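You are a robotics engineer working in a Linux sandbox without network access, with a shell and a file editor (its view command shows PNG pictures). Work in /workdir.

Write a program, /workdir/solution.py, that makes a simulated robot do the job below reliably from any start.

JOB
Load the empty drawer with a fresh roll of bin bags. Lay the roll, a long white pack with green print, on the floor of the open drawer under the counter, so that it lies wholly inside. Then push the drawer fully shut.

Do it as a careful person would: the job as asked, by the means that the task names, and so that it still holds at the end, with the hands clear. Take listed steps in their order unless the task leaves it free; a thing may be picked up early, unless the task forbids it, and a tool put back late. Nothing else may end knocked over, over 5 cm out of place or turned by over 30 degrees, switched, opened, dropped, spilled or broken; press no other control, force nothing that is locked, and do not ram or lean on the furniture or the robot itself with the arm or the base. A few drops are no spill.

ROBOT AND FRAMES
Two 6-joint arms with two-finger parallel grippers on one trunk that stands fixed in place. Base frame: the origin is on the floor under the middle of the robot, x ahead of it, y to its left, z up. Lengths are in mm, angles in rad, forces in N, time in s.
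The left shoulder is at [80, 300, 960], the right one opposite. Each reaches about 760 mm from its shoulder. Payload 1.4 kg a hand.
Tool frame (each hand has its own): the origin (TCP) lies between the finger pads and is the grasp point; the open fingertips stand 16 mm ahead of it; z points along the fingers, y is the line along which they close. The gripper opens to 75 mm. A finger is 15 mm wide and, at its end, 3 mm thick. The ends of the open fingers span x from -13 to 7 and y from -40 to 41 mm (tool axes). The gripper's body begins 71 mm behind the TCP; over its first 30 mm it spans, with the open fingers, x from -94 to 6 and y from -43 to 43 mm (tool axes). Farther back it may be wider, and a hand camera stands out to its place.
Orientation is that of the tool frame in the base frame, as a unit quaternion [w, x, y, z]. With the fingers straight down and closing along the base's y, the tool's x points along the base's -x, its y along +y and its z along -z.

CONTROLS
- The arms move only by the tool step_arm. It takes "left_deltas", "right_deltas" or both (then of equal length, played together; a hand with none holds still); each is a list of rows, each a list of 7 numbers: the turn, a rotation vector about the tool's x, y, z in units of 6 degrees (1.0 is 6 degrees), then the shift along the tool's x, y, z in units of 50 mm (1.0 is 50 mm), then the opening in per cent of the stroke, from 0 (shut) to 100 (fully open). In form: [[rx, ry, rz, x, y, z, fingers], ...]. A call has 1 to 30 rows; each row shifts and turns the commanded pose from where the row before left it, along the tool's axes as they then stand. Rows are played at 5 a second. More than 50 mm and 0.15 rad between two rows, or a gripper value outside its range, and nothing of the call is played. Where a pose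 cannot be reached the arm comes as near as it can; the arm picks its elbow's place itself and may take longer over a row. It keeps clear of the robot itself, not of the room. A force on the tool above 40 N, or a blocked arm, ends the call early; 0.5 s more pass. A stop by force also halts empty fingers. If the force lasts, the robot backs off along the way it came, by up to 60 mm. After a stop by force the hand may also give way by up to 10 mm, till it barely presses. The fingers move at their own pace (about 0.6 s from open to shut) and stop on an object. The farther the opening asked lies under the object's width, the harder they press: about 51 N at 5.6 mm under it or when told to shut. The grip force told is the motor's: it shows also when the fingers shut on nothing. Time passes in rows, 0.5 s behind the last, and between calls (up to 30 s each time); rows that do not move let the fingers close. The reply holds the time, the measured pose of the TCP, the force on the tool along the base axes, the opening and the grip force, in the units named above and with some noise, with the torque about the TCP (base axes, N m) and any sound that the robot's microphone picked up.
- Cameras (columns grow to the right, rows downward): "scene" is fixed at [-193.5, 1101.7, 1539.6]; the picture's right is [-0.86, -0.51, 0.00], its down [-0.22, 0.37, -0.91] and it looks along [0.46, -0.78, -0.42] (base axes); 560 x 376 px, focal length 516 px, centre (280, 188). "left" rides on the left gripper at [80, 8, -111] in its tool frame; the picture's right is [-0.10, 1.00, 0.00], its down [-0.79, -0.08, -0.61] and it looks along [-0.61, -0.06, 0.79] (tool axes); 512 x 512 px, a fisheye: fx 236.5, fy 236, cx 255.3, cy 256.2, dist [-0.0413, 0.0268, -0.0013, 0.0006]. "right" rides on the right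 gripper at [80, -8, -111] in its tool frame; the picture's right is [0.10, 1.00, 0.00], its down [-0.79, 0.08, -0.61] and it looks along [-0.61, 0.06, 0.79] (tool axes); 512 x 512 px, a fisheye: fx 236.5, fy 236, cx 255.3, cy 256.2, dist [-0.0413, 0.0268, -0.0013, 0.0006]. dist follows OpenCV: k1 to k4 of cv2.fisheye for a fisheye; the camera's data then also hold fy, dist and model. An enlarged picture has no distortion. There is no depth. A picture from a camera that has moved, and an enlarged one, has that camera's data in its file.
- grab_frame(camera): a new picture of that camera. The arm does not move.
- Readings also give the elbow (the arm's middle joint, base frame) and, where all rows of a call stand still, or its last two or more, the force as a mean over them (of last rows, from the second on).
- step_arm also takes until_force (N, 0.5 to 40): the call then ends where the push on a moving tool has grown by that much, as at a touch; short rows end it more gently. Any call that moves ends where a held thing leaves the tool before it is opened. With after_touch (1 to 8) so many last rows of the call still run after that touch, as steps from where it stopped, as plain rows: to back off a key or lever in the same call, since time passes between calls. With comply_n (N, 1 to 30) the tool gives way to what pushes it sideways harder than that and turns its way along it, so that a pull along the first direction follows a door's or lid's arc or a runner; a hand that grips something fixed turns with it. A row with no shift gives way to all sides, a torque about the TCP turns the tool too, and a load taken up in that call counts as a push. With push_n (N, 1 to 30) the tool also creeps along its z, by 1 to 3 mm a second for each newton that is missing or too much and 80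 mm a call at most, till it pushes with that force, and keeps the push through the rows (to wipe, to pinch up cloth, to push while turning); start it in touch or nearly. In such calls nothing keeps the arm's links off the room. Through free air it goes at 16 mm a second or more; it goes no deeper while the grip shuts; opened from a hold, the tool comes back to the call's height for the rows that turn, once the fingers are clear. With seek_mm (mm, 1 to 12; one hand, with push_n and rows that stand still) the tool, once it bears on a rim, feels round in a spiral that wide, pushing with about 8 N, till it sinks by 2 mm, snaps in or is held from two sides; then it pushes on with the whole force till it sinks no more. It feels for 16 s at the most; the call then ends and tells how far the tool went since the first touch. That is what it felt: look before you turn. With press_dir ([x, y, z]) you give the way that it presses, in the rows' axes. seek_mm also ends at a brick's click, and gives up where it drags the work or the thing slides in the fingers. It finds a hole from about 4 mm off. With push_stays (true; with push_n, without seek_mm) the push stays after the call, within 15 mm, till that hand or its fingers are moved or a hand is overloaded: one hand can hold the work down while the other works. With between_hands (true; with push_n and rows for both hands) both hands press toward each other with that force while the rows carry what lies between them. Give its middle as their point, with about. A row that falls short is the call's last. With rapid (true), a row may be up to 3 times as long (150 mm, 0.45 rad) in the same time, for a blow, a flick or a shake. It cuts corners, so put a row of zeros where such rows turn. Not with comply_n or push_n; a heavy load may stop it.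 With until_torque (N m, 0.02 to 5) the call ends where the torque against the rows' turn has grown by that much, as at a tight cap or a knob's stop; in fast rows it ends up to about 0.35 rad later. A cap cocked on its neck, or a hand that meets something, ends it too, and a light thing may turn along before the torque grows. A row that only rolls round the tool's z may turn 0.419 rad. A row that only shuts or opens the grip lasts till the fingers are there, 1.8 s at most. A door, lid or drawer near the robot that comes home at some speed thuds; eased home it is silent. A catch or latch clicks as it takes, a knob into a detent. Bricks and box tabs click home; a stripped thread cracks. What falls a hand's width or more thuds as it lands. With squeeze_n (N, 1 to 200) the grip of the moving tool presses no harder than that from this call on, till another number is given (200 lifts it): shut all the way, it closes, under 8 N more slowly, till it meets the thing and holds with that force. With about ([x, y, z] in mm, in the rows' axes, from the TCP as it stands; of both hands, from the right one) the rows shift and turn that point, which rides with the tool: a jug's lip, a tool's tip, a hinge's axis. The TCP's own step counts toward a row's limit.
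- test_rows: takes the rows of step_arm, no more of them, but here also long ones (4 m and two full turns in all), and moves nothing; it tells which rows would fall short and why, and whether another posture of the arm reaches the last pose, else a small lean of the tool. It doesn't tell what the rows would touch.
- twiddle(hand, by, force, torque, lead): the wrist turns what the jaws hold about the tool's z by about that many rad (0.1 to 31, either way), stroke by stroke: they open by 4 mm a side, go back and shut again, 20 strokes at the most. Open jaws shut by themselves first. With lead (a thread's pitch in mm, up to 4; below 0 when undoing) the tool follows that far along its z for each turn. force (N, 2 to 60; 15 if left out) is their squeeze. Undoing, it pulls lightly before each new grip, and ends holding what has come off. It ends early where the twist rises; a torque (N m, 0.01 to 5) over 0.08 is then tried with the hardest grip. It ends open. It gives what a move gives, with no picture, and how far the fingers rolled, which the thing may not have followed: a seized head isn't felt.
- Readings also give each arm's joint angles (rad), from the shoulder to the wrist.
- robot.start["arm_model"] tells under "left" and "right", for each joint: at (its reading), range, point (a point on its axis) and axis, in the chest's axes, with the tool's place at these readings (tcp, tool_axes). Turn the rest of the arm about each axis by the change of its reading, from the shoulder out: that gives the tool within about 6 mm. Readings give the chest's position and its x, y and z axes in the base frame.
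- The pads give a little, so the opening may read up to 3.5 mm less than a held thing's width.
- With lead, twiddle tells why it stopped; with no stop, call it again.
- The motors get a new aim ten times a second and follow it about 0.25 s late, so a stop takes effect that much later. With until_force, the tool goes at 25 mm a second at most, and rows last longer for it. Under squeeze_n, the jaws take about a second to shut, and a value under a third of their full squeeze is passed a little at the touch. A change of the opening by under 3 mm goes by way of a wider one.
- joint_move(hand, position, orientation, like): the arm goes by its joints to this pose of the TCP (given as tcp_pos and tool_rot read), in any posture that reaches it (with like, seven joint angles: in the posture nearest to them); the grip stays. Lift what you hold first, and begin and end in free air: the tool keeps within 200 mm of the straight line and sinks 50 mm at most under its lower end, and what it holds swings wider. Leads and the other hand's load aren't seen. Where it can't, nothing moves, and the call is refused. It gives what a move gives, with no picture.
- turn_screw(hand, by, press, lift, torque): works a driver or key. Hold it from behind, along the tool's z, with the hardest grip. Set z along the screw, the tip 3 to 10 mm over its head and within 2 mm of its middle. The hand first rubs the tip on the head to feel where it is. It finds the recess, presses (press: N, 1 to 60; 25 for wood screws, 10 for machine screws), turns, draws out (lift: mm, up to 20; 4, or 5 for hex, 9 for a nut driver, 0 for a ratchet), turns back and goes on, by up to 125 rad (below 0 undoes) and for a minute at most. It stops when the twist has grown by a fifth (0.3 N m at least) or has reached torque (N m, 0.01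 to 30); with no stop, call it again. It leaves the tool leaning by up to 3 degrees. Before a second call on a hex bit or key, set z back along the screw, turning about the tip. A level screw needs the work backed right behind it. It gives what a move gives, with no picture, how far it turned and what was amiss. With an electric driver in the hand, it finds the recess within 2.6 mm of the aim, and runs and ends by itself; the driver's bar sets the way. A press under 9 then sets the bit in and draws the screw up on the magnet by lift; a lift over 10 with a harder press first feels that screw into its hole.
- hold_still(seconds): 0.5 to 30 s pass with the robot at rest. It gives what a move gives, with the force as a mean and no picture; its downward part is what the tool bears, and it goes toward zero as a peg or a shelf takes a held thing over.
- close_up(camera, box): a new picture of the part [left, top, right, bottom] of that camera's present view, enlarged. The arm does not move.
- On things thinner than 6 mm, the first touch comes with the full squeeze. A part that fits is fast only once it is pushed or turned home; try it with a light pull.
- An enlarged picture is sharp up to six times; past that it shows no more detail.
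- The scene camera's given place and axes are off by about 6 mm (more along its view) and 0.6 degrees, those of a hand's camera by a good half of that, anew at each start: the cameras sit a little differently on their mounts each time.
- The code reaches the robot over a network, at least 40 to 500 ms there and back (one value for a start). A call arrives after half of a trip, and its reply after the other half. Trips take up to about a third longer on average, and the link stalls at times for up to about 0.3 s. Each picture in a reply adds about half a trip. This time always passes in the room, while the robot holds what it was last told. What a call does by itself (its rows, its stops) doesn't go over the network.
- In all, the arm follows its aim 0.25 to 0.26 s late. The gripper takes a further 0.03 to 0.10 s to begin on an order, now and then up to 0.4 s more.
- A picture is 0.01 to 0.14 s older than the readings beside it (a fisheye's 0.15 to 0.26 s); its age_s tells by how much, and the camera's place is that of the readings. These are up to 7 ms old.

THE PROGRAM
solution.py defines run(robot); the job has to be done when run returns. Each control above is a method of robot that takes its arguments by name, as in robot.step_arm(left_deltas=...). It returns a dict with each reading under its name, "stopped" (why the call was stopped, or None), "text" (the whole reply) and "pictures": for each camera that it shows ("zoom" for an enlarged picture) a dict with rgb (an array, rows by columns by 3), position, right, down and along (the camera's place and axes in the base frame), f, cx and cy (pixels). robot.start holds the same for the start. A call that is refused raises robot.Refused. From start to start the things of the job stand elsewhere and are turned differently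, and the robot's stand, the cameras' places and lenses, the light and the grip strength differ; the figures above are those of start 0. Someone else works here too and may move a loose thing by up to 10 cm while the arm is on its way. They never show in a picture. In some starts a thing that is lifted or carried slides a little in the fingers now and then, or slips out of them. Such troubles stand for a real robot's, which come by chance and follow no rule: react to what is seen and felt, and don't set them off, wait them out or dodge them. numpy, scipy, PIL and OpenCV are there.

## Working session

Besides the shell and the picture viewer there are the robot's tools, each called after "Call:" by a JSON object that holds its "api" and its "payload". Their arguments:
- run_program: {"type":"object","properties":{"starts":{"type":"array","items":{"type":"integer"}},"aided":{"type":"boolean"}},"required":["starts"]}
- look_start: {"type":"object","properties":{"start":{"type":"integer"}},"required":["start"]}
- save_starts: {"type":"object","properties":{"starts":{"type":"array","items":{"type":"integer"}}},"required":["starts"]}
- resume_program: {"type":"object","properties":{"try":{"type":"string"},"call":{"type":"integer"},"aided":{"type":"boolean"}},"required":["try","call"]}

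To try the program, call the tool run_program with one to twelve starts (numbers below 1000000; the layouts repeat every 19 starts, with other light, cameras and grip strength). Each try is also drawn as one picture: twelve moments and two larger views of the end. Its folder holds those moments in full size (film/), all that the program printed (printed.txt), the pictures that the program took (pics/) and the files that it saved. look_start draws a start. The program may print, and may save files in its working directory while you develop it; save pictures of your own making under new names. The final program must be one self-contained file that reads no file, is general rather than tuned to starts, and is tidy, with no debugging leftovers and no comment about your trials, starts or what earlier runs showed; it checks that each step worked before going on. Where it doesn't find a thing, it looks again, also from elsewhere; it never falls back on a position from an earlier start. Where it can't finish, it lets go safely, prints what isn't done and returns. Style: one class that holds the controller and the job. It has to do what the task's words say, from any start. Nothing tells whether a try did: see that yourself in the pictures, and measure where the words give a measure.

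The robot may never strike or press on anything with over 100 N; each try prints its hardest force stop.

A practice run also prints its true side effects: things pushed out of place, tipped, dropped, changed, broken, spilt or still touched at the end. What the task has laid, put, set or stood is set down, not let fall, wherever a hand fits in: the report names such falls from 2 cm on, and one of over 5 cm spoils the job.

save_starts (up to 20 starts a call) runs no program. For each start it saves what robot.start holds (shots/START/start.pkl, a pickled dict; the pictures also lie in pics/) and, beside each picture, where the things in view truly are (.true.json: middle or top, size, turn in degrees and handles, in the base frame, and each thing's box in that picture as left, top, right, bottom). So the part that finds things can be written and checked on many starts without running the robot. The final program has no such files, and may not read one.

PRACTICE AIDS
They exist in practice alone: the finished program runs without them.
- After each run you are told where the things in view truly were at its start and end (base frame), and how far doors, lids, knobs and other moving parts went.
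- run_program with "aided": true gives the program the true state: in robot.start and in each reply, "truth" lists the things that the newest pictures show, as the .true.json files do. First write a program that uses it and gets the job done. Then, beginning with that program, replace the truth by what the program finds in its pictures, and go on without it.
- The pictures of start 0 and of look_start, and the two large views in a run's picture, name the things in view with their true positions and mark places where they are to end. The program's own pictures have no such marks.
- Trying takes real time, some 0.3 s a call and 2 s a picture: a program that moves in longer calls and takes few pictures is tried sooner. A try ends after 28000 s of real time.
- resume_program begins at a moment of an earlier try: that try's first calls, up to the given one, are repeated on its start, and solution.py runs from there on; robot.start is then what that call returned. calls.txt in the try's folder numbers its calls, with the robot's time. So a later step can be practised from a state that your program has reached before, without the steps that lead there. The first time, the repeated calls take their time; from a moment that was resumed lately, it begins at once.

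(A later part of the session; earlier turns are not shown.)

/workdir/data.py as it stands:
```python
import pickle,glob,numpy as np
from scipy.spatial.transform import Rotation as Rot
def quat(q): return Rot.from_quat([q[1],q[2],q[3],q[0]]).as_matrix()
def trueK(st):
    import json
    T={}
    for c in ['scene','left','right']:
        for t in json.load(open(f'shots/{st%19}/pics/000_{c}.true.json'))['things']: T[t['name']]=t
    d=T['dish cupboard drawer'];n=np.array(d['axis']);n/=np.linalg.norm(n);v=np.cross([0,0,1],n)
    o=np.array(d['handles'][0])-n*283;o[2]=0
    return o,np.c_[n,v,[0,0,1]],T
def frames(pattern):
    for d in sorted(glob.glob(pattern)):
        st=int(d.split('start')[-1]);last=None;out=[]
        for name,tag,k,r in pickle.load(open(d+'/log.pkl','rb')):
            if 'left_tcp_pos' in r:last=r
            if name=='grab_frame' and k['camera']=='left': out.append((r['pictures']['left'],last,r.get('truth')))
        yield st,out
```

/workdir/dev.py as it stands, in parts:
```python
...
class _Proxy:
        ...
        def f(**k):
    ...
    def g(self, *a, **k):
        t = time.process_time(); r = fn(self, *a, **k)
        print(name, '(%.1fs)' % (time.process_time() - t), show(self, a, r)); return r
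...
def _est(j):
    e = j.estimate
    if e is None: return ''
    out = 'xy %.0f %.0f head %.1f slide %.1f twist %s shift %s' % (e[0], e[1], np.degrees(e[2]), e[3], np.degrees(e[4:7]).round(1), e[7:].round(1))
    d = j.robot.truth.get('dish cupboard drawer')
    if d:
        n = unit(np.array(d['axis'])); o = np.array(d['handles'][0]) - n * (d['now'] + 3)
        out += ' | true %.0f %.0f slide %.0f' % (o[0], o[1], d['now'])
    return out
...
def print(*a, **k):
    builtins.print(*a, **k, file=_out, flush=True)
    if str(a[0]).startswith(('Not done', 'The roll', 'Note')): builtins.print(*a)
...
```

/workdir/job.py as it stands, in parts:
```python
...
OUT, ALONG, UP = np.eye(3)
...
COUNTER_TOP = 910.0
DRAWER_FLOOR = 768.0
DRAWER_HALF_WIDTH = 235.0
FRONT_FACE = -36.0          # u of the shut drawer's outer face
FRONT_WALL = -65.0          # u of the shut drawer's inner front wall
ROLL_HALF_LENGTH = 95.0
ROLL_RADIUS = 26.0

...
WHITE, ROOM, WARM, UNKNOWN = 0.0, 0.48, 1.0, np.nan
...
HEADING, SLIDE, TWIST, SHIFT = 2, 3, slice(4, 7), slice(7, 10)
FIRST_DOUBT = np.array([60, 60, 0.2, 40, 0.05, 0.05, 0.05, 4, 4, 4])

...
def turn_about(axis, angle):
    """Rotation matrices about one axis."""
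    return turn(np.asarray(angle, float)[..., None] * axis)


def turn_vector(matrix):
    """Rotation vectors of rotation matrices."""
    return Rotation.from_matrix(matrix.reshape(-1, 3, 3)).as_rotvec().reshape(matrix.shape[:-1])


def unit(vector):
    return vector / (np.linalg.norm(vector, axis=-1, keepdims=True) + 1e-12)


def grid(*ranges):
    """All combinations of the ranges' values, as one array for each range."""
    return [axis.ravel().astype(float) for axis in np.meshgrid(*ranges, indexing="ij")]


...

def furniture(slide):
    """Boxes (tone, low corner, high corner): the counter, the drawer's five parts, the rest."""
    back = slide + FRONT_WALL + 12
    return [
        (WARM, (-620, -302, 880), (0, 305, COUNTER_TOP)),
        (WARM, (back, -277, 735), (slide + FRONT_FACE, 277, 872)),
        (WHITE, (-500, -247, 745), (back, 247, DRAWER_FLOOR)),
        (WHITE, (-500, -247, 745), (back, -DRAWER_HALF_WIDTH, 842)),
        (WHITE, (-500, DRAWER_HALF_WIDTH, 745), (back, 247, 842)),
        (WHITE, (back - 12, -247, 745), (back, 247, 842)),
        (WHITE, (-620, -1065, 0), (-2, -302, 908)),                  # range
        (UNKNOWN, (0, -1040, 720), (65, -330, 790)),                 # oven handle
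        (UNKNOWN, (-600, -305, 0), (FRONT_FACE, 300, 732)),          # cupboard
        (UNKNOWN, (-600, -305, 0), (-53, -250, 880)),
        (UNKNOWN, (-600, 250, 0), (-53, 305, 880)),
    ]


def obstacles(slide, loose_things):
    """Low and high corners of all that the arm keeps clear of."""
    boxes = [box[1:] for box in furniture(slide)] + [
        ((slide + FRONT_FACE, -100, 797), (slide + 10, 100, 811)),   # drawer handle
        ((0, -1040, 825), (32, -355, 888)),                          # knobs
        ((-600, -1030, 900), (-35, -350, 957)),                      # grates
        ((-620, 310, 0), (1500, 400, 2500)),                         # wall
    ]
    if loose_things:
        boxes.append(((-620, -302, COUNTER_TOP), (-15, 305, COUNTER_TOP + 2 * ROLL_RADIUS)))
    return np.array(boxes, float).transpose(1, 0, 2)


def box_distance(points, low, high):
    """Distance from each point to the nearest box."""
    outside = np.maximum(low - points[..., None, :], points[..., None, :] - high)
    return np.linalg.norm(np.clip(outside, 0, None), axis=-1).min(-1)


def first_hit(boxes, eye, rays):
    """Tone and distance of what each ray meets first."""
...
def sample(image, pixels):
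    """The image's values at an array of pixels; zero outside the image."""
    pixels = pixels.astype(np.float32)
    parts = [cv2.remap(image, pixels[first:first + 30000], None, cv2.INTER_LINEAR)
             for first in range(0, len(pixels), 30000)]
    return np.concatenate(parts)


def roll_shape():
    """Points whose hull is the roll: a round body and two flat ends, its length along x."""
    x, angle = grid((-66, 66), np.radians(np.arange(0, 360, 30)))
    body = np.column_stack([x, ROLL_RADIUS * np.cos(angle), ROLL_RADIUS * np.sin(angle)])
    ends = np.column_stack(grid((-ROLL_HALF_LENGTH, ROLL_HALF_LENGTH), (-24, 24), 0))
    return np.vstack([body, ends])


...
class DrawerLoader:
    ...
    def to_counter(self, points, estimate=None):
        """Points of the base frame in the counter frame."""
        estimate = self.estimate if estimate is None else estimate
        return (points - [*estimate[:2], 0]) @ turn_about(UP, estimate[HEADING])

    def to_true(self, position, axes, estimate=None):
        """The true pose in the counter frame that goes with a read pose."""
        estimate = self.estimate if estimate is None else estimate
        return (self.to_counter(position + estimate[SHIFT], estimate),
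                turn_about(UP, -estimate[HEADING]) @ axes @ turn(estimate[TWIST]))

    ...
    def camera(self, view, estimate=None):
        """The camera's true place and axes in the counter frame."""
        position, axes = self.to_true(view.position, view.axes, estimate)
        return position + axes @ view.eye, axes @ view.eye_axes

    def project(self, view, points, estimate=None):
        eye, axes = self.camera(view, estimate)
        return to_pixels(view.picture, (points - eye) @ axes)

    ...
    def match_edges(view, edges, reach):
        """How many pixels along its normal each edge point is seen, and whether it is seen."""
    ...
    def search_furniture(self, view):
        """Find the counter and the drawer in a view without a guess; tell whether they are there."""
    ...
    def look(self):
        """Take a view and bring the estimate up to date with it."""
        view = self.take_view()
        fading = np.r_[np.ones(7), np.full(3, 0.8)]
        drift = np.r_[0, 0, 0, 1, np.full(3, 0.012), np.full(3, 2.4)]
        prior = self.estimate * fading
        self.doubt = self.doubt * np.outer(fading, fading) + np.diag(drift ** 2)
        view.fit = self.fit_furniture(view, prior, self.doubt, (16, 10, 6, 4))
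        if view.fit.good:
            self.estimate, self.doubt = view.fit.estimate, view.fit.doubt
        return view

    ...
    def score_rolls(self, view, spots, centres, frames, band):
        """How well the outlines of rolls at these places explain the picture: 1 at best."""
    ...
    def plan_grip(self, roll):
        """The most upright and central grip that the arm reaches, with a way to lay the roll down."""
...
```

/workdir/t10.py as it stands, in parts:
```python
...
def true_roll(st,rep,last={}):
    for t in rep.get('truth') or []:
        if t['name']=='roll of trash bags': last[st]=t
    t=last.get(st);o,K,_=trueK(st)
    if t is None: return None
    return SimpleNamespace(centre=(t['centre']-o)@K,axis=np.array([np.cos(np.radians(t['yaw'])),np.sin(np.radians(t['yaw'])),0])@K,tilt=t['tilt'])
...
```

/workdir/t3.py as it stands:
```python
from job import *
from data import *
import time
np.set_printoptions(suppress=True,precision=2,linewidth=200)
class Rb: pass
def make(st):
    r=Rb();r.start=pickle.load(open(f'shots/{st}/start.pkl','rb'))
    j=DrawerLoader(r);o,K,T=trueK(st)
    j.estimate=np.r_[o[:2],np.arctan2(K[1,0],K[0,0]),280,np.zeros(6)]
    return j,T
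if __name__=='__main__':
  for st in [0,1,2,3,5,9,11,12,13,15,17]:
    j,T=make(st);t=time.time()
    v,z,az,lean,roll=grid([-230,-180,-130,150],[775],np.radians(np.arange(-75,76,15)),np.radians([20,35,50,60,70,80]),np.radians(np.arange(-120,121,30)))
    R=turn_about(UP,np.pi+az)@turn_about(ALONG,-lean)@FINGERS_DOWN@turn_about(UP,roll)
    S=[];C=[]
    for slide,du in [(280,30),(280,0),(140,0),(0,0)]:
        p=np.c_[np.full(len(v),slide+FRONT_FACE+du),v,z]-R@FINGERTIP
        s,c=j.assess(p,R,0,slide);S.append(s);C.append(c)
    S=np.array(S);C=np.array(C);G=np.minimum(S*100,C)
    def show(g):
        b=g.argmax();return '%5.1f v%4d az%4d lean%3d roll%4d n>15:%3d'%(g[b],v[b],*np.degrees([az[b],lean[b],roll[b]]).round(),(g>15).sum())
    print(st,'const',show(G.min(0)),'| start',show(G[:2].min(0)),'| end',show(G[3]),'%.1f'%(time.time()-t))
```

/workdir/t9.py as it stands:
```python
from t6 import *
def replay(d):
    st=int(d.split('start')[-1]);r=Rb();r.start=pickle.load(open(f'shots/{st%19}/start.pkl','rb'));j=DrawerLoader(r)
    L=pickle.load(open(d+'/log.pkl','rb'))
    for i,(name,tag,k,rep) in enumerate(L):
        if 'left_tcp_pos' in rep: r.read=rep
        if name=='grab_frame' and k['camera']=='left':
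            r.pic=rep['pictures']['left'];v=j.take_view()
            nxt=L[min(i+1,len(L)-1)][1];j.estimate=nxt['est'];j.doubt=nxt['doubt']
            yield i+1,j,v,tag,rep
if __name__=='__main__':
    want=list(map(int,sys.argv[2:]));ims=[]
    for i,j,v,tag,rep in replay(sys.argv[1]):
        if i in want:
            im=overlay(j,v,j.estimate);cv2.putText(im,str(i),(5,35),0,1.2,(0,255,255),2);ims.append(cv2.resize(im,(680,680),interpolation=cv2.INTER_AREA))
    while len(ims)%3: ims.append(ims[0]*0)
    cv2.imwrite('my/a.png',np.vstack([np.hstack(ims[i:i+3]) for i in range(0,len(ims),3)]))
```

View /workdir/my/a.png

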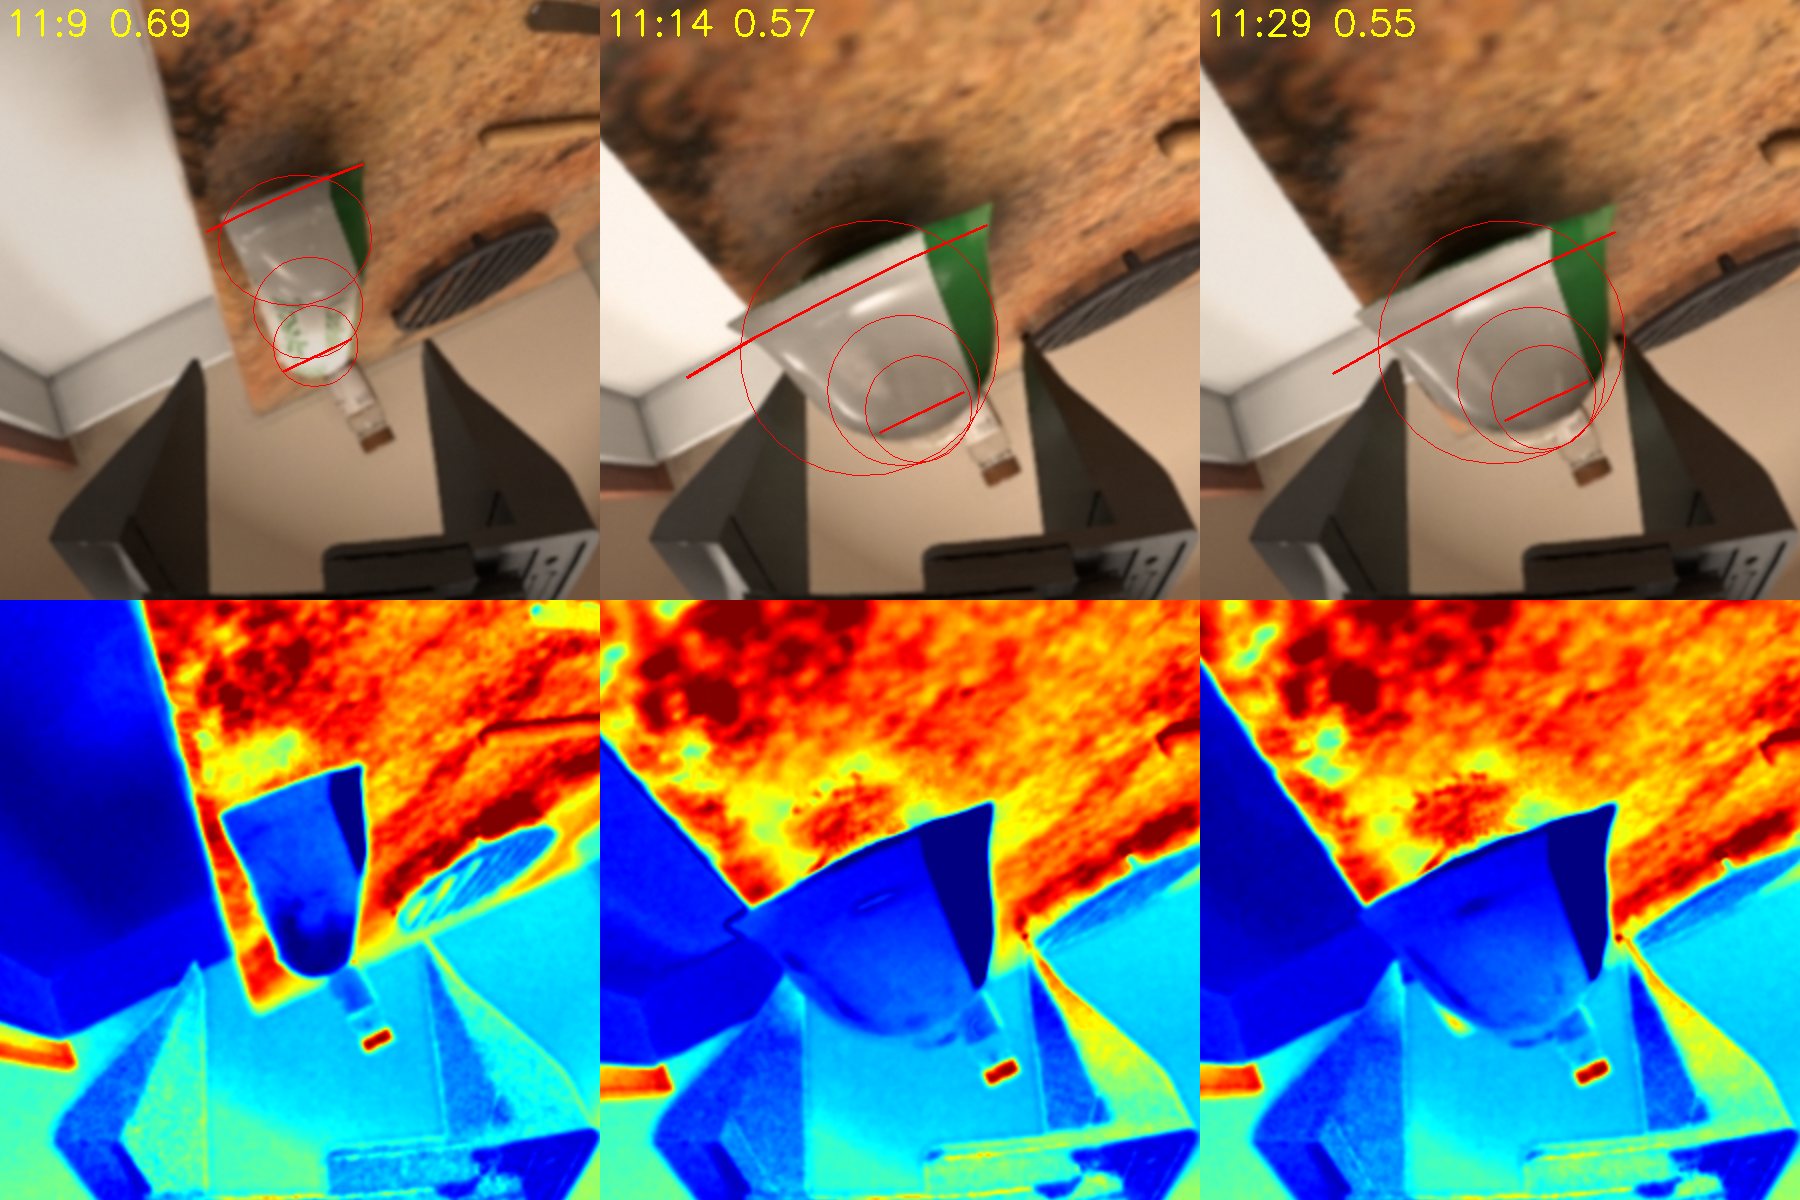

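```bash
cd /workdir && cat > cal.py <<'E'
from t9 import *
from scipy.sparse import lil_matrix
NAMES='cu cr cl inset zhi zlo face back pw ptop pbot rim bw bbot'.split()
P0=np.array([0,-302,305,8,901,889,-36,-53,277,872,735,842,247,745.])
def boxes(P,slide):
    cu,cr,cl,inset,zhi,zlo,face,back,pw,ptop,pbot,rim,bw,bbot=P;back=back+slide
    return [(WARM,(-620,cr,880),(cu-inset,cl,910)),(WARM,(-620,cr,zlo),(cu,cl,zhi)),
        (WARM,(back,-pw,pbot),(slide+face,pw,ptop)),
        (WHITE,(-500,-bw,bbot),(back,bw,768)),(WHITE,(-500,-bw,bbot),(back,-235,rim)),(WHITE,(-500,235,bbot),(back,bw,rim)),(WHITE,(back-12,-bw,bbot),(back,bw,rim)),
        (WHITE,(-620,-1065,0),(-2,cr,908)),(UNKNOWN,(0,-1040,720),(65,-330,790)),(UNKNOWN,(-600,-305,0),(face,300,732)),(UNKNOWN,(-600,-305,0),(-53,-250,880)),(UNKNOWN,(-600,250,0),(-53,305,880))]
def points(P,slide,ref):
    out=[];tan=[];ids=[]
    for b,((_,low,high),(_,l0,h0)) in enumerate(zip(boxes(P,slide)[:7],boxes(ref,slide))):
        for axis,ends in product(range(3),product((0,1),repeat=2)):
            run=np.arange(l0[axis]+8,h0[axis]-4,12.);e=np.zeros((len(run),3));e[:,axis]=run
            for o,end in zip(np.delete(range(3),axis),ends): e[:,o]=(low,high)[end][o]
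            out+=list(e);tan+=[np.eye(3)[axis]]*len(run);ids+=[b*1000+axis*100+ends[0]*10+ends[1]]*len(run)
    return np.array(out),np.array(tan),np.array(ids)
def edges(j,v,est,P):
    B=boxes(P,est[3]);pts,tan,ids=points(P,est[3],P)
    J=np.stack([points(P+d,est[3],P)[0]-pts for d in np.eye(len(P))],2)
    eye,_=j.camera(v,est);rays,dist=unit(pts-eye),np.linalg.norm(pts-eye,axis=1);ac=unit(np.cross(rays,tan))
    a,ad=first_hit(B,eye,rays+.002*ac);b,bd=first_hit(B,eye,rays-.002*ac);px=j.project(v,pts,est)
    n=unit((j.project(v,pts+tan,est)-px)[:,::-1]*[1,-1]);n*=np.sign(((j.project(v,pts+ac,est)-px)*n).sum(1))[:,None]
    k=(abs(a-b)>.1)&(pts[:,0]>-450)&(abs(np.minimum(ad,bd)-dist)<10)&(sample(v.free,px[:,None])[:,0]>.99)
    return SimpleNamespace(points=pts[k],pixels=px[k],normals=n[k],ahead=a[k],behind=b[k],J=J[k],ids=ids[k])
if __name__=='__main__':
    V=[];runs=sorted(sum((glob.glob('runs/'+p) for p in sys.argv[1:]),[]))
    for ri,d in enumerate(runs):
        st=int(d.split('start')[-1]);o,K,_=trueK(st);slide=280;prev=None
        for i,j,v,tag,rep in replay(d):
            for t in rep.get('truth') or []:
                if t['name']=='dish cupboard drawer': slide=t['now']
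            if j.estimate is None or (prev is not None and np.linalg.norm(v.position-prev)<25): continue
            prev=v.position
            # same camera pose as the run's estimate, in the true frame
            e=np.r_[o[:2],np.arctan2(K[1,0],K[0,0]),slide,np.zeros(6)];p,R=j.to_true(v.position,v.axes)
            e[TWIST]=turn_vector(v.axes.T@K@R);e[SHIFT]=K@p+o-v.position
            V.append(SimpleNamespace(run=ri,i=i,j=j,v=v,e=e))
    print(len(V),'views');P=P0.copy();nP=len(P);nR=len(runs);M=np.zeros((nR,6))
    SV=np.r_[[.014]*3,[2.5]*3];SR=np.r_[[.05]*3,[4]*3]
    for reach in (10,8,6,4,4,4):
        N=nP+6*nR+6*len(V);H=np.zeros((N,N));g=np.zeros(N);tot=0;stat={}
        for k,x in enumerate(V):
            E=edges(x.j,x.v,x.e,P);sv=slice(nP+6*nR+6*k,nP+6*nR+6*k+6);sr=slice(nP+6*x.run,nP+6*x.run+6)
            if len(E.points)>5:
                off,seen=x.j.match_edges(x.v,E,reach);f=lambda pts,e:(x.j.project(x.v,pts,e)*E.normals).sum(1);f0=f(E.points,x.e)
                A=np.zeros((len(f0),N));Jp=np.stack([f(E.points+d*.1,x.e)-f0 for d in np.eye(3)],1)*10;A[:,:nP]=np.einsum('ni,nip->np',Jp,E.J)
                A[:,sv]=np.stack([(f(E.points,x.e+np.r_[0,0,0,0,d*SV*.01])-f0)/(SV@d*.01) for d in np.eye(6)],1)
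                w=seen*.09/(1+(off/max(1,reach/5))**2);c=np.flatnonzero(abs(A).sum(0));Ac=A[:,c];H[np.ix_(c,c)]+=Ac.T@(w[:,None]*Ac);g[c]+=Ac.T@(w*off);tot+=(seen&(abs(off)<1)).sum()
                for i_,o_,s_ in zip(E.ids,off,seen): stat.setdefault(i_,[]).append(o_ if s_ else np.nan)
            W=np.diag(1/SV**2);r=x.e[4:]-M[x.run];H[sv,sv]+=W;H[sr,sr]+=W;H[sv,sr]-=W;H[sr,sv]-=W;g[sv]-=W@r;g[sr]+=W@r
        for r in range(nR): sr=slice(nP+6*r,nP+6*r+6);H[sr,sr]+=np.diag(1/SR**2);g[sr]-=M[r]/SR**2
        H[:nP,:nP]+=np.eye(nP)/36;g[:nP]-=(P-P0)/36
        d=np.linalg.solve(H,g);P+=d[:nP];M+=d[nP:nP+6*nR].reshape(-1,6)
        for k,x in enumerate(V): x.e[4:]+=d[nP+6*nR+6*k:][:6]
        print(reach,tot,' '.join('%s %.1f'%a for a in zip(NAMES,P)))
    print('sd',np.sqrt(np.diag(np.linalg.inv(H))[:nP]))
    for i_,o_ in sorted(stat.items()):
        o_=np.array(o_)
        if len(o_)>40: print('edge %04d n %d seen %.2f in1 %.2f med %.1f'%(i_,len(o_),np.isfinite(o_).mean(),(abs(o_)<1).mean(),np.nanmedian(o_)))
    for r in range(nR): print(runs[r],M[r]*[57.3,57.3,57.3,1,1,1])
    pickle.dump([(runs[x.run],x.i,x.e) for x in V],open('cal.pkl','wb'))
    for x in V:
        if runs[x.run][5:] in('004_start0','005_start11','005_start5'): print(runs[x.run][5:],x.i,x.j.to_true(x.v.position,x.v.axes,x.e)[0].round(),x.e[4:]*[57.3,57.3,57.3,1,1,1])
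E
time python3 cal.py '00[2345]_*'
```

```text
Traceback (most recent call last):
  File "/workdir/cal.py", line 31, in <module>
    for i,j,v,tag,rep in replay(d):
                         ~~~~~~^^^
  File "/workdir/t9.py", line 9, in replay
    nxt=L[min(i+1,len(L)-1)][1];j.estimate=nxt['est'];j.doubt=nxt['doubt']
                                           ~~~^^^^^^^
TypeError: string indices must be integers, not 'str'

real	0m0.611s
user	0m0.732s
sys	0m0.083s
```

```bash
cd /workdir && python3 - <<'E'
s=open('t9.py').read()
s=s.replace("            nxt=L[min(i+1,len(L)-1)][1];j.estimate=nxt['est'];j.doubt=nxt['doubt']\n","""            nxt=L[min(i+1,len(L)-1)][1]
            if isinstance(nxt,str):
                if j.estimate is None: j.search_furniture(v)
                else: v=j.look()
            else: j.estimate=nxt['est'];j.doubt=nxt['doubt']
""")
open('t9.py','w').write(s)
E
time python3 cal.py '00[2345]_*'
```

```text
105 views
10 5311 cu -3.2 cr -305.0 cl 301.5 inset 1.0 zhi 907.3 zlo 883.3 face -35.0 back -52.2 pw 277.4 ptop 874.9 pbot 735.3 rim 844.9 bw 247.5 bbot 761.3
8 14683 cu -3.7 cr -305.5 cl 302.9 inset 0.5 zhi 908.9 zlo 882.1 face -34.8 back -52.0 pw 277.7 ptop 874.8 pbot 734.4 rim 844.6 bw 248.5 bbot 764.9
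6 16931 cu -3.8 cr -305.5 cl 303.7 inset 0.2 zhi 909.5 zlo 881.3 face -34.7 back -51.9 pw 277.8 ptop 874.9 pbot 734.2 rim 844.6 bw 248.8 bbot 766.5
4 18402 cu -3.9 cr -305.5 cl 304.0 inset 0.1 zhi 909.6 zlo 880.6 face -34.6 back -51.9 pw 277.8 ptop 875.0 pbot 734.4 rim 844.7 bw 248.9 bbot 767.2
4 18867 cu -3.9 cr -305.6 cl 303.9 inset 0.1 zhi 909.8 zlo 880.2 face -34.5 back -51.8 pw 277.9 ptop 875.0 pbot 734.5 rim 844.7 bw 249.0 bbot 767.3
4 18956 cu -3.9 cr -305.6 cl 303.7 inset 0.1 zhi 909.8 zlo 880.2 face -34.5 back -51.8 pw 277.9 ptop 875.0 pbot 734.5 rim 844.7 bw 249.0 bbot 767.3
sd [1.1 0.7 1.7 0.1 0.3 0.3 1.1 1.1 0.8 0.5 1.2 0.5 0.6 0.9]
edge 0001 n 1068 seen 0.98 in1 0.93 med 0.0
edge 0011 n 1675 seen 0.56 in1 0.44 med 0.1
edge 0110 n 2330 seen 0.89 in1 0.74 med -0.0
edge 0111 n 1878 seen 0.85 in1 0.81 med 0.1
edge 0211 n 106 seen 0.75 in1 0.28 med 1.1
edge 1001 n 1120 seen 0.98 in1 0.93 med 0.0
edge 1011 n 1573 seen 0.59 in1 0.48 med 0.0
edge 1110 n 2329 seen 0.89 in1 0.74 med 0.0
edge 1111 n 1878 seen 0.85 in1 0.80 med -0.0
edge 1211 n 107 seen 0.78 in1 0.29 med 1.1
edge 2011 n 50 seen 0.98 in1 0.88 med 0.2
edge 2100 n 75 seen 0.84 in1 0.72 med -0.0
edge 2101 n 1038 seen 0.99 in1 0.92 med 0.0
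edge 2110 n 580 seen 0.93 in1 0.80 med -0.1
edge 2111 n 2503 seen 0.97 in1 0.94 med 0.0
edge 2200 n 88 seen 0.68 in1 0.58 med 0.5
edge 2201 n 64 seen 0.94 in1 0.45 med 1.0
edge 2210 n 314 seen 0.85 in1 0.60 med 0.0
edge 2211 n 179 seen 0.78 in1 0.65 med 0.3
edge 3000 n 609 seen 0.95 in1 0.93 med -0.0
edge 3001 n 609 seen 0.95 in1 0.94 med 0.1
edge 4000 n 609 seen 0.95 in1 0.93 med -0.0
edge 4210 n 140 seen 0.86 in1 0.51 med -0.6
edge 5011 n 1109 seen 0.90 in1 0.84 med 0.0
edge 6111 n 2114 seen 0.86 in1 0.83 med 0.0
edge 6210 n 140 seen 0.86 in1 0.51 med -0.6
runs/002_start0 [ 3.4  0.4 -1.5  0.   1.6 -3.8]
runs/003_start13 [ 0.3  2.8  4.3 -0.1 -2.3 -2.4]
runs/003_start14 [ 0.6  0.7 -3.8 -0.9 -0.7 -2.6]
runs/003_start2 [ 0.9 -1.  -1.9  2.4 -0.9  3.3]
runs/003_start3 [-2.5 -0.6 -1.6 -2.7  1.5  0.6]
runs/003_start5 [-0.6 -1.8  2.9  1.5 -4.5  0. ]
runs/003_start7 [ 0.5 -1.8  2.   0.1 -4.2  3.2]
runs/004_start0 [ 3.9 -1.3 -1.4  2.2  2.6 -7.2]
runs/005_start1 [ 1.4  1.6 -2.3  4.5  4.2 -3.7]
runs/005_start11 [-0.8 -1.7  1.4 -7.   3.9  8.3]
runs/005_start13 [ 0.8  2.9  4.2  1.2 -2.9 -1. ]
runs/005_start2 [-0.2 -1.1 -1.9  1.1 -0.1  3.7]
runs/005_start3 [-2.2  0.9 -1.8 -1.2  4.4  4. ]
runs/005_start5 [-0.7 -1.   2.4  2.1 -3.1 -1. ]
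004_start0 4 [  62. -280. 1123.] [ 4.1  0.9 -1.5 -0.5  2.3 -6.8]
004_start0 11 [ -51. -163.  992.] [ 3.5 -1.7 -1.8  2.2  4.2 -6. ]
004_start0 18 [ -34. -143.  972.] [ 3.7 -1.6 -1.5  2.2  2.5 -6.5]
004_start0 23 [ -37. -153. 1003.] [ 3.8 -1.7 -1.6  2.7  2.8 -6.1]
004_start0 30 [ -39. -146.  969.] [ 3.7 -1.5 -1.5  2.2  2.1 -6.8]
004_start0 33 [ -36. -156. 1001.] [ 3.8 -1.6 -1.6  2.6  2.5 -6.4]
004_start0 40 [ -38. -145.  971.] [ 3.8 -1.6 -1.5  2.4  2.1 -6.6]
004_start0 43 [ -38. -156. 1002.] [ 3.7 -1.7 -1.6  2.8  2.5 -6.4]
004_start0 50 [ -37. -147.  968.] [ 3.8 -1.6 -1.5  2.3  2.2 -6.6]
004_start0 53 [ -37. -158. 1003.] [ 3.8 -1.7 -1.6  2.6  2.6 -6.2]
004_start0 58 [ -46. -129.  943.] [ 3.6 -1.6 -1.6  3.1  3.3 -6.7]
004_start0 68 [103. -60. 967.] [ 4.  -0.3 -1.3  0.6  2.  -7.7]
004_start0 73 [ 286. -160.  790.] [ 4.9 -0.6 -0.2  2.3  2.8 -9.6]
004_start0 78 [  28. -162.  787.] [  4.4  -1.4  -1.    2.7   3.  -11.4]
004_start0 82 [  16. -225.  789.] [  4.1  -1.9  -2.    3.2   3.7 -11.2]
005_start11 4 [ 218. -238. 1135.] [  0.2  -2.5   0.9 -11.1   3.1  11.4]
005_start11 9 [  -6. -129.  994.] [-1.  -1.8  1.5 -7.8  3.   8.6]
005_start11 14 [-33. -75. 946.] [-1.2 -1.5  1.6 -7.5  3.5  7.9]
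005_start11 18 [ -24. -104.  969.] [-1.  -1.6  1.5 -6.7  4.5  8.2]
005_start11 21 [ -21. -126.  989.] [-1.  -1.6  1.5 -5.8  5.3  8.6]
005_start11 29 [-31. -77. 946.] [-1.  -1.5  1.4 -7.   4.2  7.9]
005_start11 33 [ -19. -105.  969.] [-0.9 -1.7  1.5 -6.   5.2  8.7]
005_start5 3 [  60. -171. 1127.] [-0.4 -1.9  2.9  4.1 -2.   2.2]
005_start5 8 [ -35. -228. 1012.] [-0.6 -1.   2.9  4.6 -1.7 -0. ]
005_start5 13 [ -57. -210.  939.] [-0.8 -1.   2.6  2.3 -1.8 -1.7]
005_start5 23 [ 87. -81. 961.] [-0.9 -1.3  2.8  2.  -3.8  0.7]
005_start5 28 [289. -64. 852.] [-0.6 -0.5  1.6 -0.1 -5.6 -7.8]
005_start5 33 [ 94. -68. 853.] [-0.3 -0.8  2.1  0.6 -4.1 -3.9]
005_start5 38 [  74. -166.  798.] [-0.9 -0.9  2.   2.7 -3.2  1. ]
005_start5 43 [  22. -166.  786.] [-0.9 -0.9  2.2  1.7 -3.4  1. ]
real	1m9.275s
user	1m2.454s
sys	0m7.126s
```

```bash
cd /workdir && python3 - <<'E'
s=open('job.py').read()
a=s.index('def furniture(slide):');b=s.index('def box_distance(')
s=s[:a]+'''def furniture(slide):
    """Boxes (tone, low corner, high corner): the counter, the drawer's five parts, the rest."""
    back = slide + FRONT_WALL + 12
    return [
        (WARM, (-620, -305, 880), (0, 305, COUNTER_TOP)),
        (WARM, (back, -278, 735), (slide + FRONT_FACE, 278, 875)),
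        (WHITE, (-500, -249, 766), (back, 249, DRAWER_FLOOR)),
        (WHITE, (-500, -249, 766), (back, -DRAWER_HALF_WIDTH, DRAWER_RIM)),
        (WHITE, (-500, DRAWER_HALF_WIDTH, 766), (back, 249, DRAWER_RIM)),
        (WHITE, (back - 12, -249, 766), (back, 249, DRAWER_RIM)),
        (WHITE, (-620, -1065, 0), (2, -305, 908)),                   # range
        (UNKNOWN, (0, -1040, 720), (69, -330, 790)),                 # oven handle
        (UNKNOWN, (-600, -305, 0), (FRONT_FACE, 300, 732)),          # cupboard
        (UNKNOWN, (-600, -305, 0), (-49, -250, 880)),
        (UNKNOWN, (-600, 250, 0), (-49, 305, 880)),
    ]


def obstacles(slide, loose_things):
    """Low and high corners of all that the arm keeps clear of."""
    boxes = [box[1:] for box in furniture(slide)] + [
        ((slide + FRONT_FACE, -100, 797), (slide + 14, 100, 811)),   # drawer handle
        ((0, -1040, 825), (36, -355, 888)),                          # knobs
        ((-600, -1030, 900), (-31, -350, 957)),                      # grates
        ((-620, 310, 0), (1500, 400, 2500)),                         # wall
    ]
    if loose_things:
        boxes.append(((-620, -305, COUNTER_TOP), (-10, 305, COUNTER_TOP + 2 * ROLL_RADIUS)))
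    return np.array(boxes, float).transpose(1, 0, 2)


'''+s[b:]
s=s.replace("DRAWER_HALF_WIDTH = 235.0\nFRONT_FACE = -36.0 ","DRAWER_RIM = 845.0\nDRAWER_HALF_WIDTH = 236.0\nFRONT_FACE = -30.0 ").replace("FRONT_WALL = -65.0","FRONT_WALL = -60.0")
s=s.replace("0.05, 0.05, 0.05, 4, 4, 4])","0.05, 0.05, 0.05, 5, 5, 5])")
s=s.replace("np.full(3, 0.8)]","np.full(3, 0.9)]").replace("np.full(3, 0.012), np.full(3, 2.4)]","np.full(3, 0.011), np.full(3, 2.2)]")
open('job.py','w').write(s)
d=open('dev.py').read().replace("d['now'] + 3","d['now'] + 6.9");open('dev.py','w').write(d)
d=open('data.py').read().replace("n*283","n*286.9");open('data.py','w').write(d)
E
cat > cal2.py <<'E'
from t10 import *
import job
C={(d,i):e for d,i,e in pickle.load(open('cal.pkl','rb'))}
V=[]
for d in sorted(glob.glob('runs/00[45]_*')):
    st=int(d.split('start')[-1])
    for i,j,v,tag,rep in replay(d):
        t=true_roll(st,rep)
        if (d,i) in C and t and t.centre[2]>900 and t.tilt<5:
            e=C[d,i].copy();e[:2]=trueK(st)[0][:2];V.append((d,i,j,v,t,e))
print(len(V))
def shape(p):
    hl,ry,rz,L,w,dz,ez=p
    x,a=grid((-hl,hl),np.radians(np.arange(0,360,20)))
    return np.vstack([np.column_stack([x,ry*np.cos(a),rz*np.sin(a)+dz]),np.column_stack(grid((-L,L),(-w,w),ez))])
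def total(p):
    job.roll_shape=lambda:shape(p);out=[]
    for d,i,j,v,t,e in V:
        j.estimate=e;al,ac,h=grid(np.arange(-6,7,2),np.arange(-3,3.1,1),np.radians([-1.5,0,1.5]))
        F=turn_about(UP,h+np.arctan2(t.axis[1],t.axis[0]));c=t.centre+al[:,None]*F[...,0]+ac[:,None]*F[...,1]
        out.append(j.score_rolls(v,t.centre[None],c,F,1.5).max())
    return np.mean(out)
p=np.array([60,25,25,95,24,0,0.]);best=total(p);print(best)
for step in (4,2,1,1):
    for k in range(7):
        for sg in (1,-1):
            while 1:
                q=p.copy();q[k]+=sg*step*(2 if k==0 else .5 if k in(1,2) else 1);s=total(q)
                if s<=best:break
                p,best=q,s
    print(p,best)
E
time python3 cal2.py
```

```text
42
0.7524757997383166
[68. 25. 25. 95. 24.  0.  4.] 0.7679260877313764
[68. 25. 25. 95. 24.  2.  2.] 0.7737317235766179
[64.  25.5 24.  95.  25.   2.   2. ] 0.7923957630486943
[64.  25.5 24.  95.  25.   2.   2. ] 0.7923957630486943
real	0m29.324s
user	0m26.904s
sys	0m2.611s
```

```bash
cd /workdir && python3 - <<'E'
s=open('job.py').read()
s=s.replace('''    x, angle = grid((-66, 66), np.radians(np.arange(0, 360, 30)))
    body = np.column_stack([x, ROLL_RADIUS * np.cos(angle), ROLL_RADIUS * np.sin(angle)])
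    ends = np.column_stack(grid((-ROLL_HALF_LENGTH, ROLL_HALF_LENGTH), (-24, 24), 0))''','''    x, angle = grid((-64, 64), np.radians(np.arange(0, 360, 30)))
    body = np.column_stack([x, 25.5 * np.cos(angle), 24 * np.sin(angle)])
    ends = np.column_stack(grid((-ROLL_HALF_LENGTH, ROLL_HALF_LENGTH), (-25, 25), 0))''').replace("ROLL_RADIUS = 26.0","ROLL_RADIUS = 27.0")
open('job.py','w').write(s)
E
cat > t13.py <<'E'
from t3 import *
import sys
from multiprocessing import Pool
def one(st):
    j,T=make(st);o,K,_=trueK(st);t=T['roll of trash bags'];out=[]
    a=np.array([np.cos(np.radians(t['yaw'])),np.sin(np.radians(t['yaw'])),0])@K;c=(t['centre']-o)@K
    out.append('%d %s shoulder %s'%(st,c.round(),j.to_counter(np.array([80,300,960.])).round()))
    for du in (25,0,-30,-60,-90):
        line='  du %4d '%du
        for dv in (-90,-45,0,45,90):
            roll=SimpleNamespace(centre=c+[du,dv,0],axis=a)
            try: g=j.plan_grip(roll);line+='| %3d %3d %3d '%(abs(g[1])*57.3,abs(g[2])*57.3,abs(g[3]))
            except RuntimeError: line+='|     ---     '
        out.append(line)
    return '\n'.join(out)
if __name__=='__main__':
    for o in Pool(2).map(one,list(map(int,sys.argv[1:]))): print(o)
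E
export OMP_NUM_THREADS=1 OPENBLAS_NUM_THREADS=1; python3 t13.py 11 2 9 12 10 5
```

```text
11 [-36. -48. 937.] shoulder [ 435. -444.  960.]
  du   25 |  33  14   0 |  33  21   0 |  40  21   0 |  47  21  18 |  47  28  18 
  du    0 |  33  21   0 |  40  21   0 |  40  28   0 |  47  28  18 |  47  28  36 
  du  -30 |  40  21   0 |  40  28   0 |  47  28   0 |  47  28  36 |  54  35  36 
  du  -60 |  40  28   0 |  47  28  18 |  47  28  36 |  47  35  36 |     ---     
  du  -90 |  47  28   0 |  47  28  36 |  47  35  36 |     ---     |     ---     
2 [ -50. -146.  937.] shoulder [ 486. -295.  960.]
  du   25 |  19  21   0 |  19  21   0 |  19  21   0 |  26  21   0 |  33  21   0 
  du    0 |  12  28   0 |  26  21   0 |  12  28   0 |  19  28   0 |  33  28   0 
  du  -30 |  19  28   0 |  26  28   0 |  33  28   0 |  40  28   0 |  47  28   0 
  du  -60 |  12  35   0 |  19  35   0 |  26  35   0 |  33  35  18 |  40  35  18 
  du  -90 |     ---     |     ---     |     ---     |     ---     |     ---     
9 [-24. -43. 937.] shoulder [ 336. -445.  960.]
  du   25 |  26   7   0 |  26   7   0 |  26  14   0 |  40   7   0 |  40  21   0 
  du    0 |  26   7   0 |  26   7   0 |  33  14   0 |  40  14   0 |  40  21  18 
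  du  -30 |  26  14   0 |  33   7   0 |  40   7   0 |  40  21   0 |  47  21   0 
  du  -60 |  26  14   0 |  33  14   0 |  40  21   0 |  47  21   0 |  47  28  18 
  du  -90 |  33  14   0 |  33  21   0 |  40  21  18 |  47  21  18 |  47  28  36 
12 [ -50. -180.  937.] shoulder [ 335. -495.  960.]
  du   25 |  26   7   0 |  26   7   0 |  19  14   0 |  26  14   0 |  33  14   0 
  du    0 |  19  14   0 |  19  14   0 |  26  14   0 |  26  14   0 |  33  21   0 
  du  -30 |  19  14   0 |  26  14   0 |  26  14   0 |  26  21   0 |  40  21   0 
  du  -60 |  26  14   0 |  26  14   0 |  26  21   0 |  33  21   0 |  40  21  18 
  du  -90 |  19  21   0 |  26  21   0 |  26  28   0 |  33  28   0 |  40  28  18 
10 [-37.  23. 937.] shoulder [ 285. -395.  960.]
  du   25 |  26   7   0 |  26   7   0 |  26  14   0 |  33  14   0 |  40  21   0 
  du    0 |  26   7   0 |  26   7   0 |  26  14   0 |  33  21   0 |  40  21   0 
  du  -30 |  19  14   0 |  26  14   0 |  33  14   0 |  40  14   0 |  47  21   0 
  du  -60 |  26  14   0 |  33  14   0 |  33  21   0 |  40  21   0 |  47  21  18 
  du  -90 |  26  14   0 |  33  21   0 |  40  21   0 |  47  21   0 |  47  28  18 
5 [ -50. -201.  937.] shoulder [ 285. -395.  960.]
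  du   25 |  12  14   0 |  26   7   0 |  19   7   0 |  19   7   0 |  26   7   0 
  du    0 |  12  14   0 |  12  14   0 |  26   7   0 |  26   7   0 |  26   7   0 
  du  -30 |  12  14   0 |  12  14   0 |  19  14   0 |  26   7   0 |  19  14   0 
  du  -60 |  19  14   0 |  19  14   0 |  19  14   0 |  19  14   0 |  19  14   0 
  du  -90 |  19  14   0 |  19  14   0 |  19  14   0 |  26  14   0 |  26  14   0 
```

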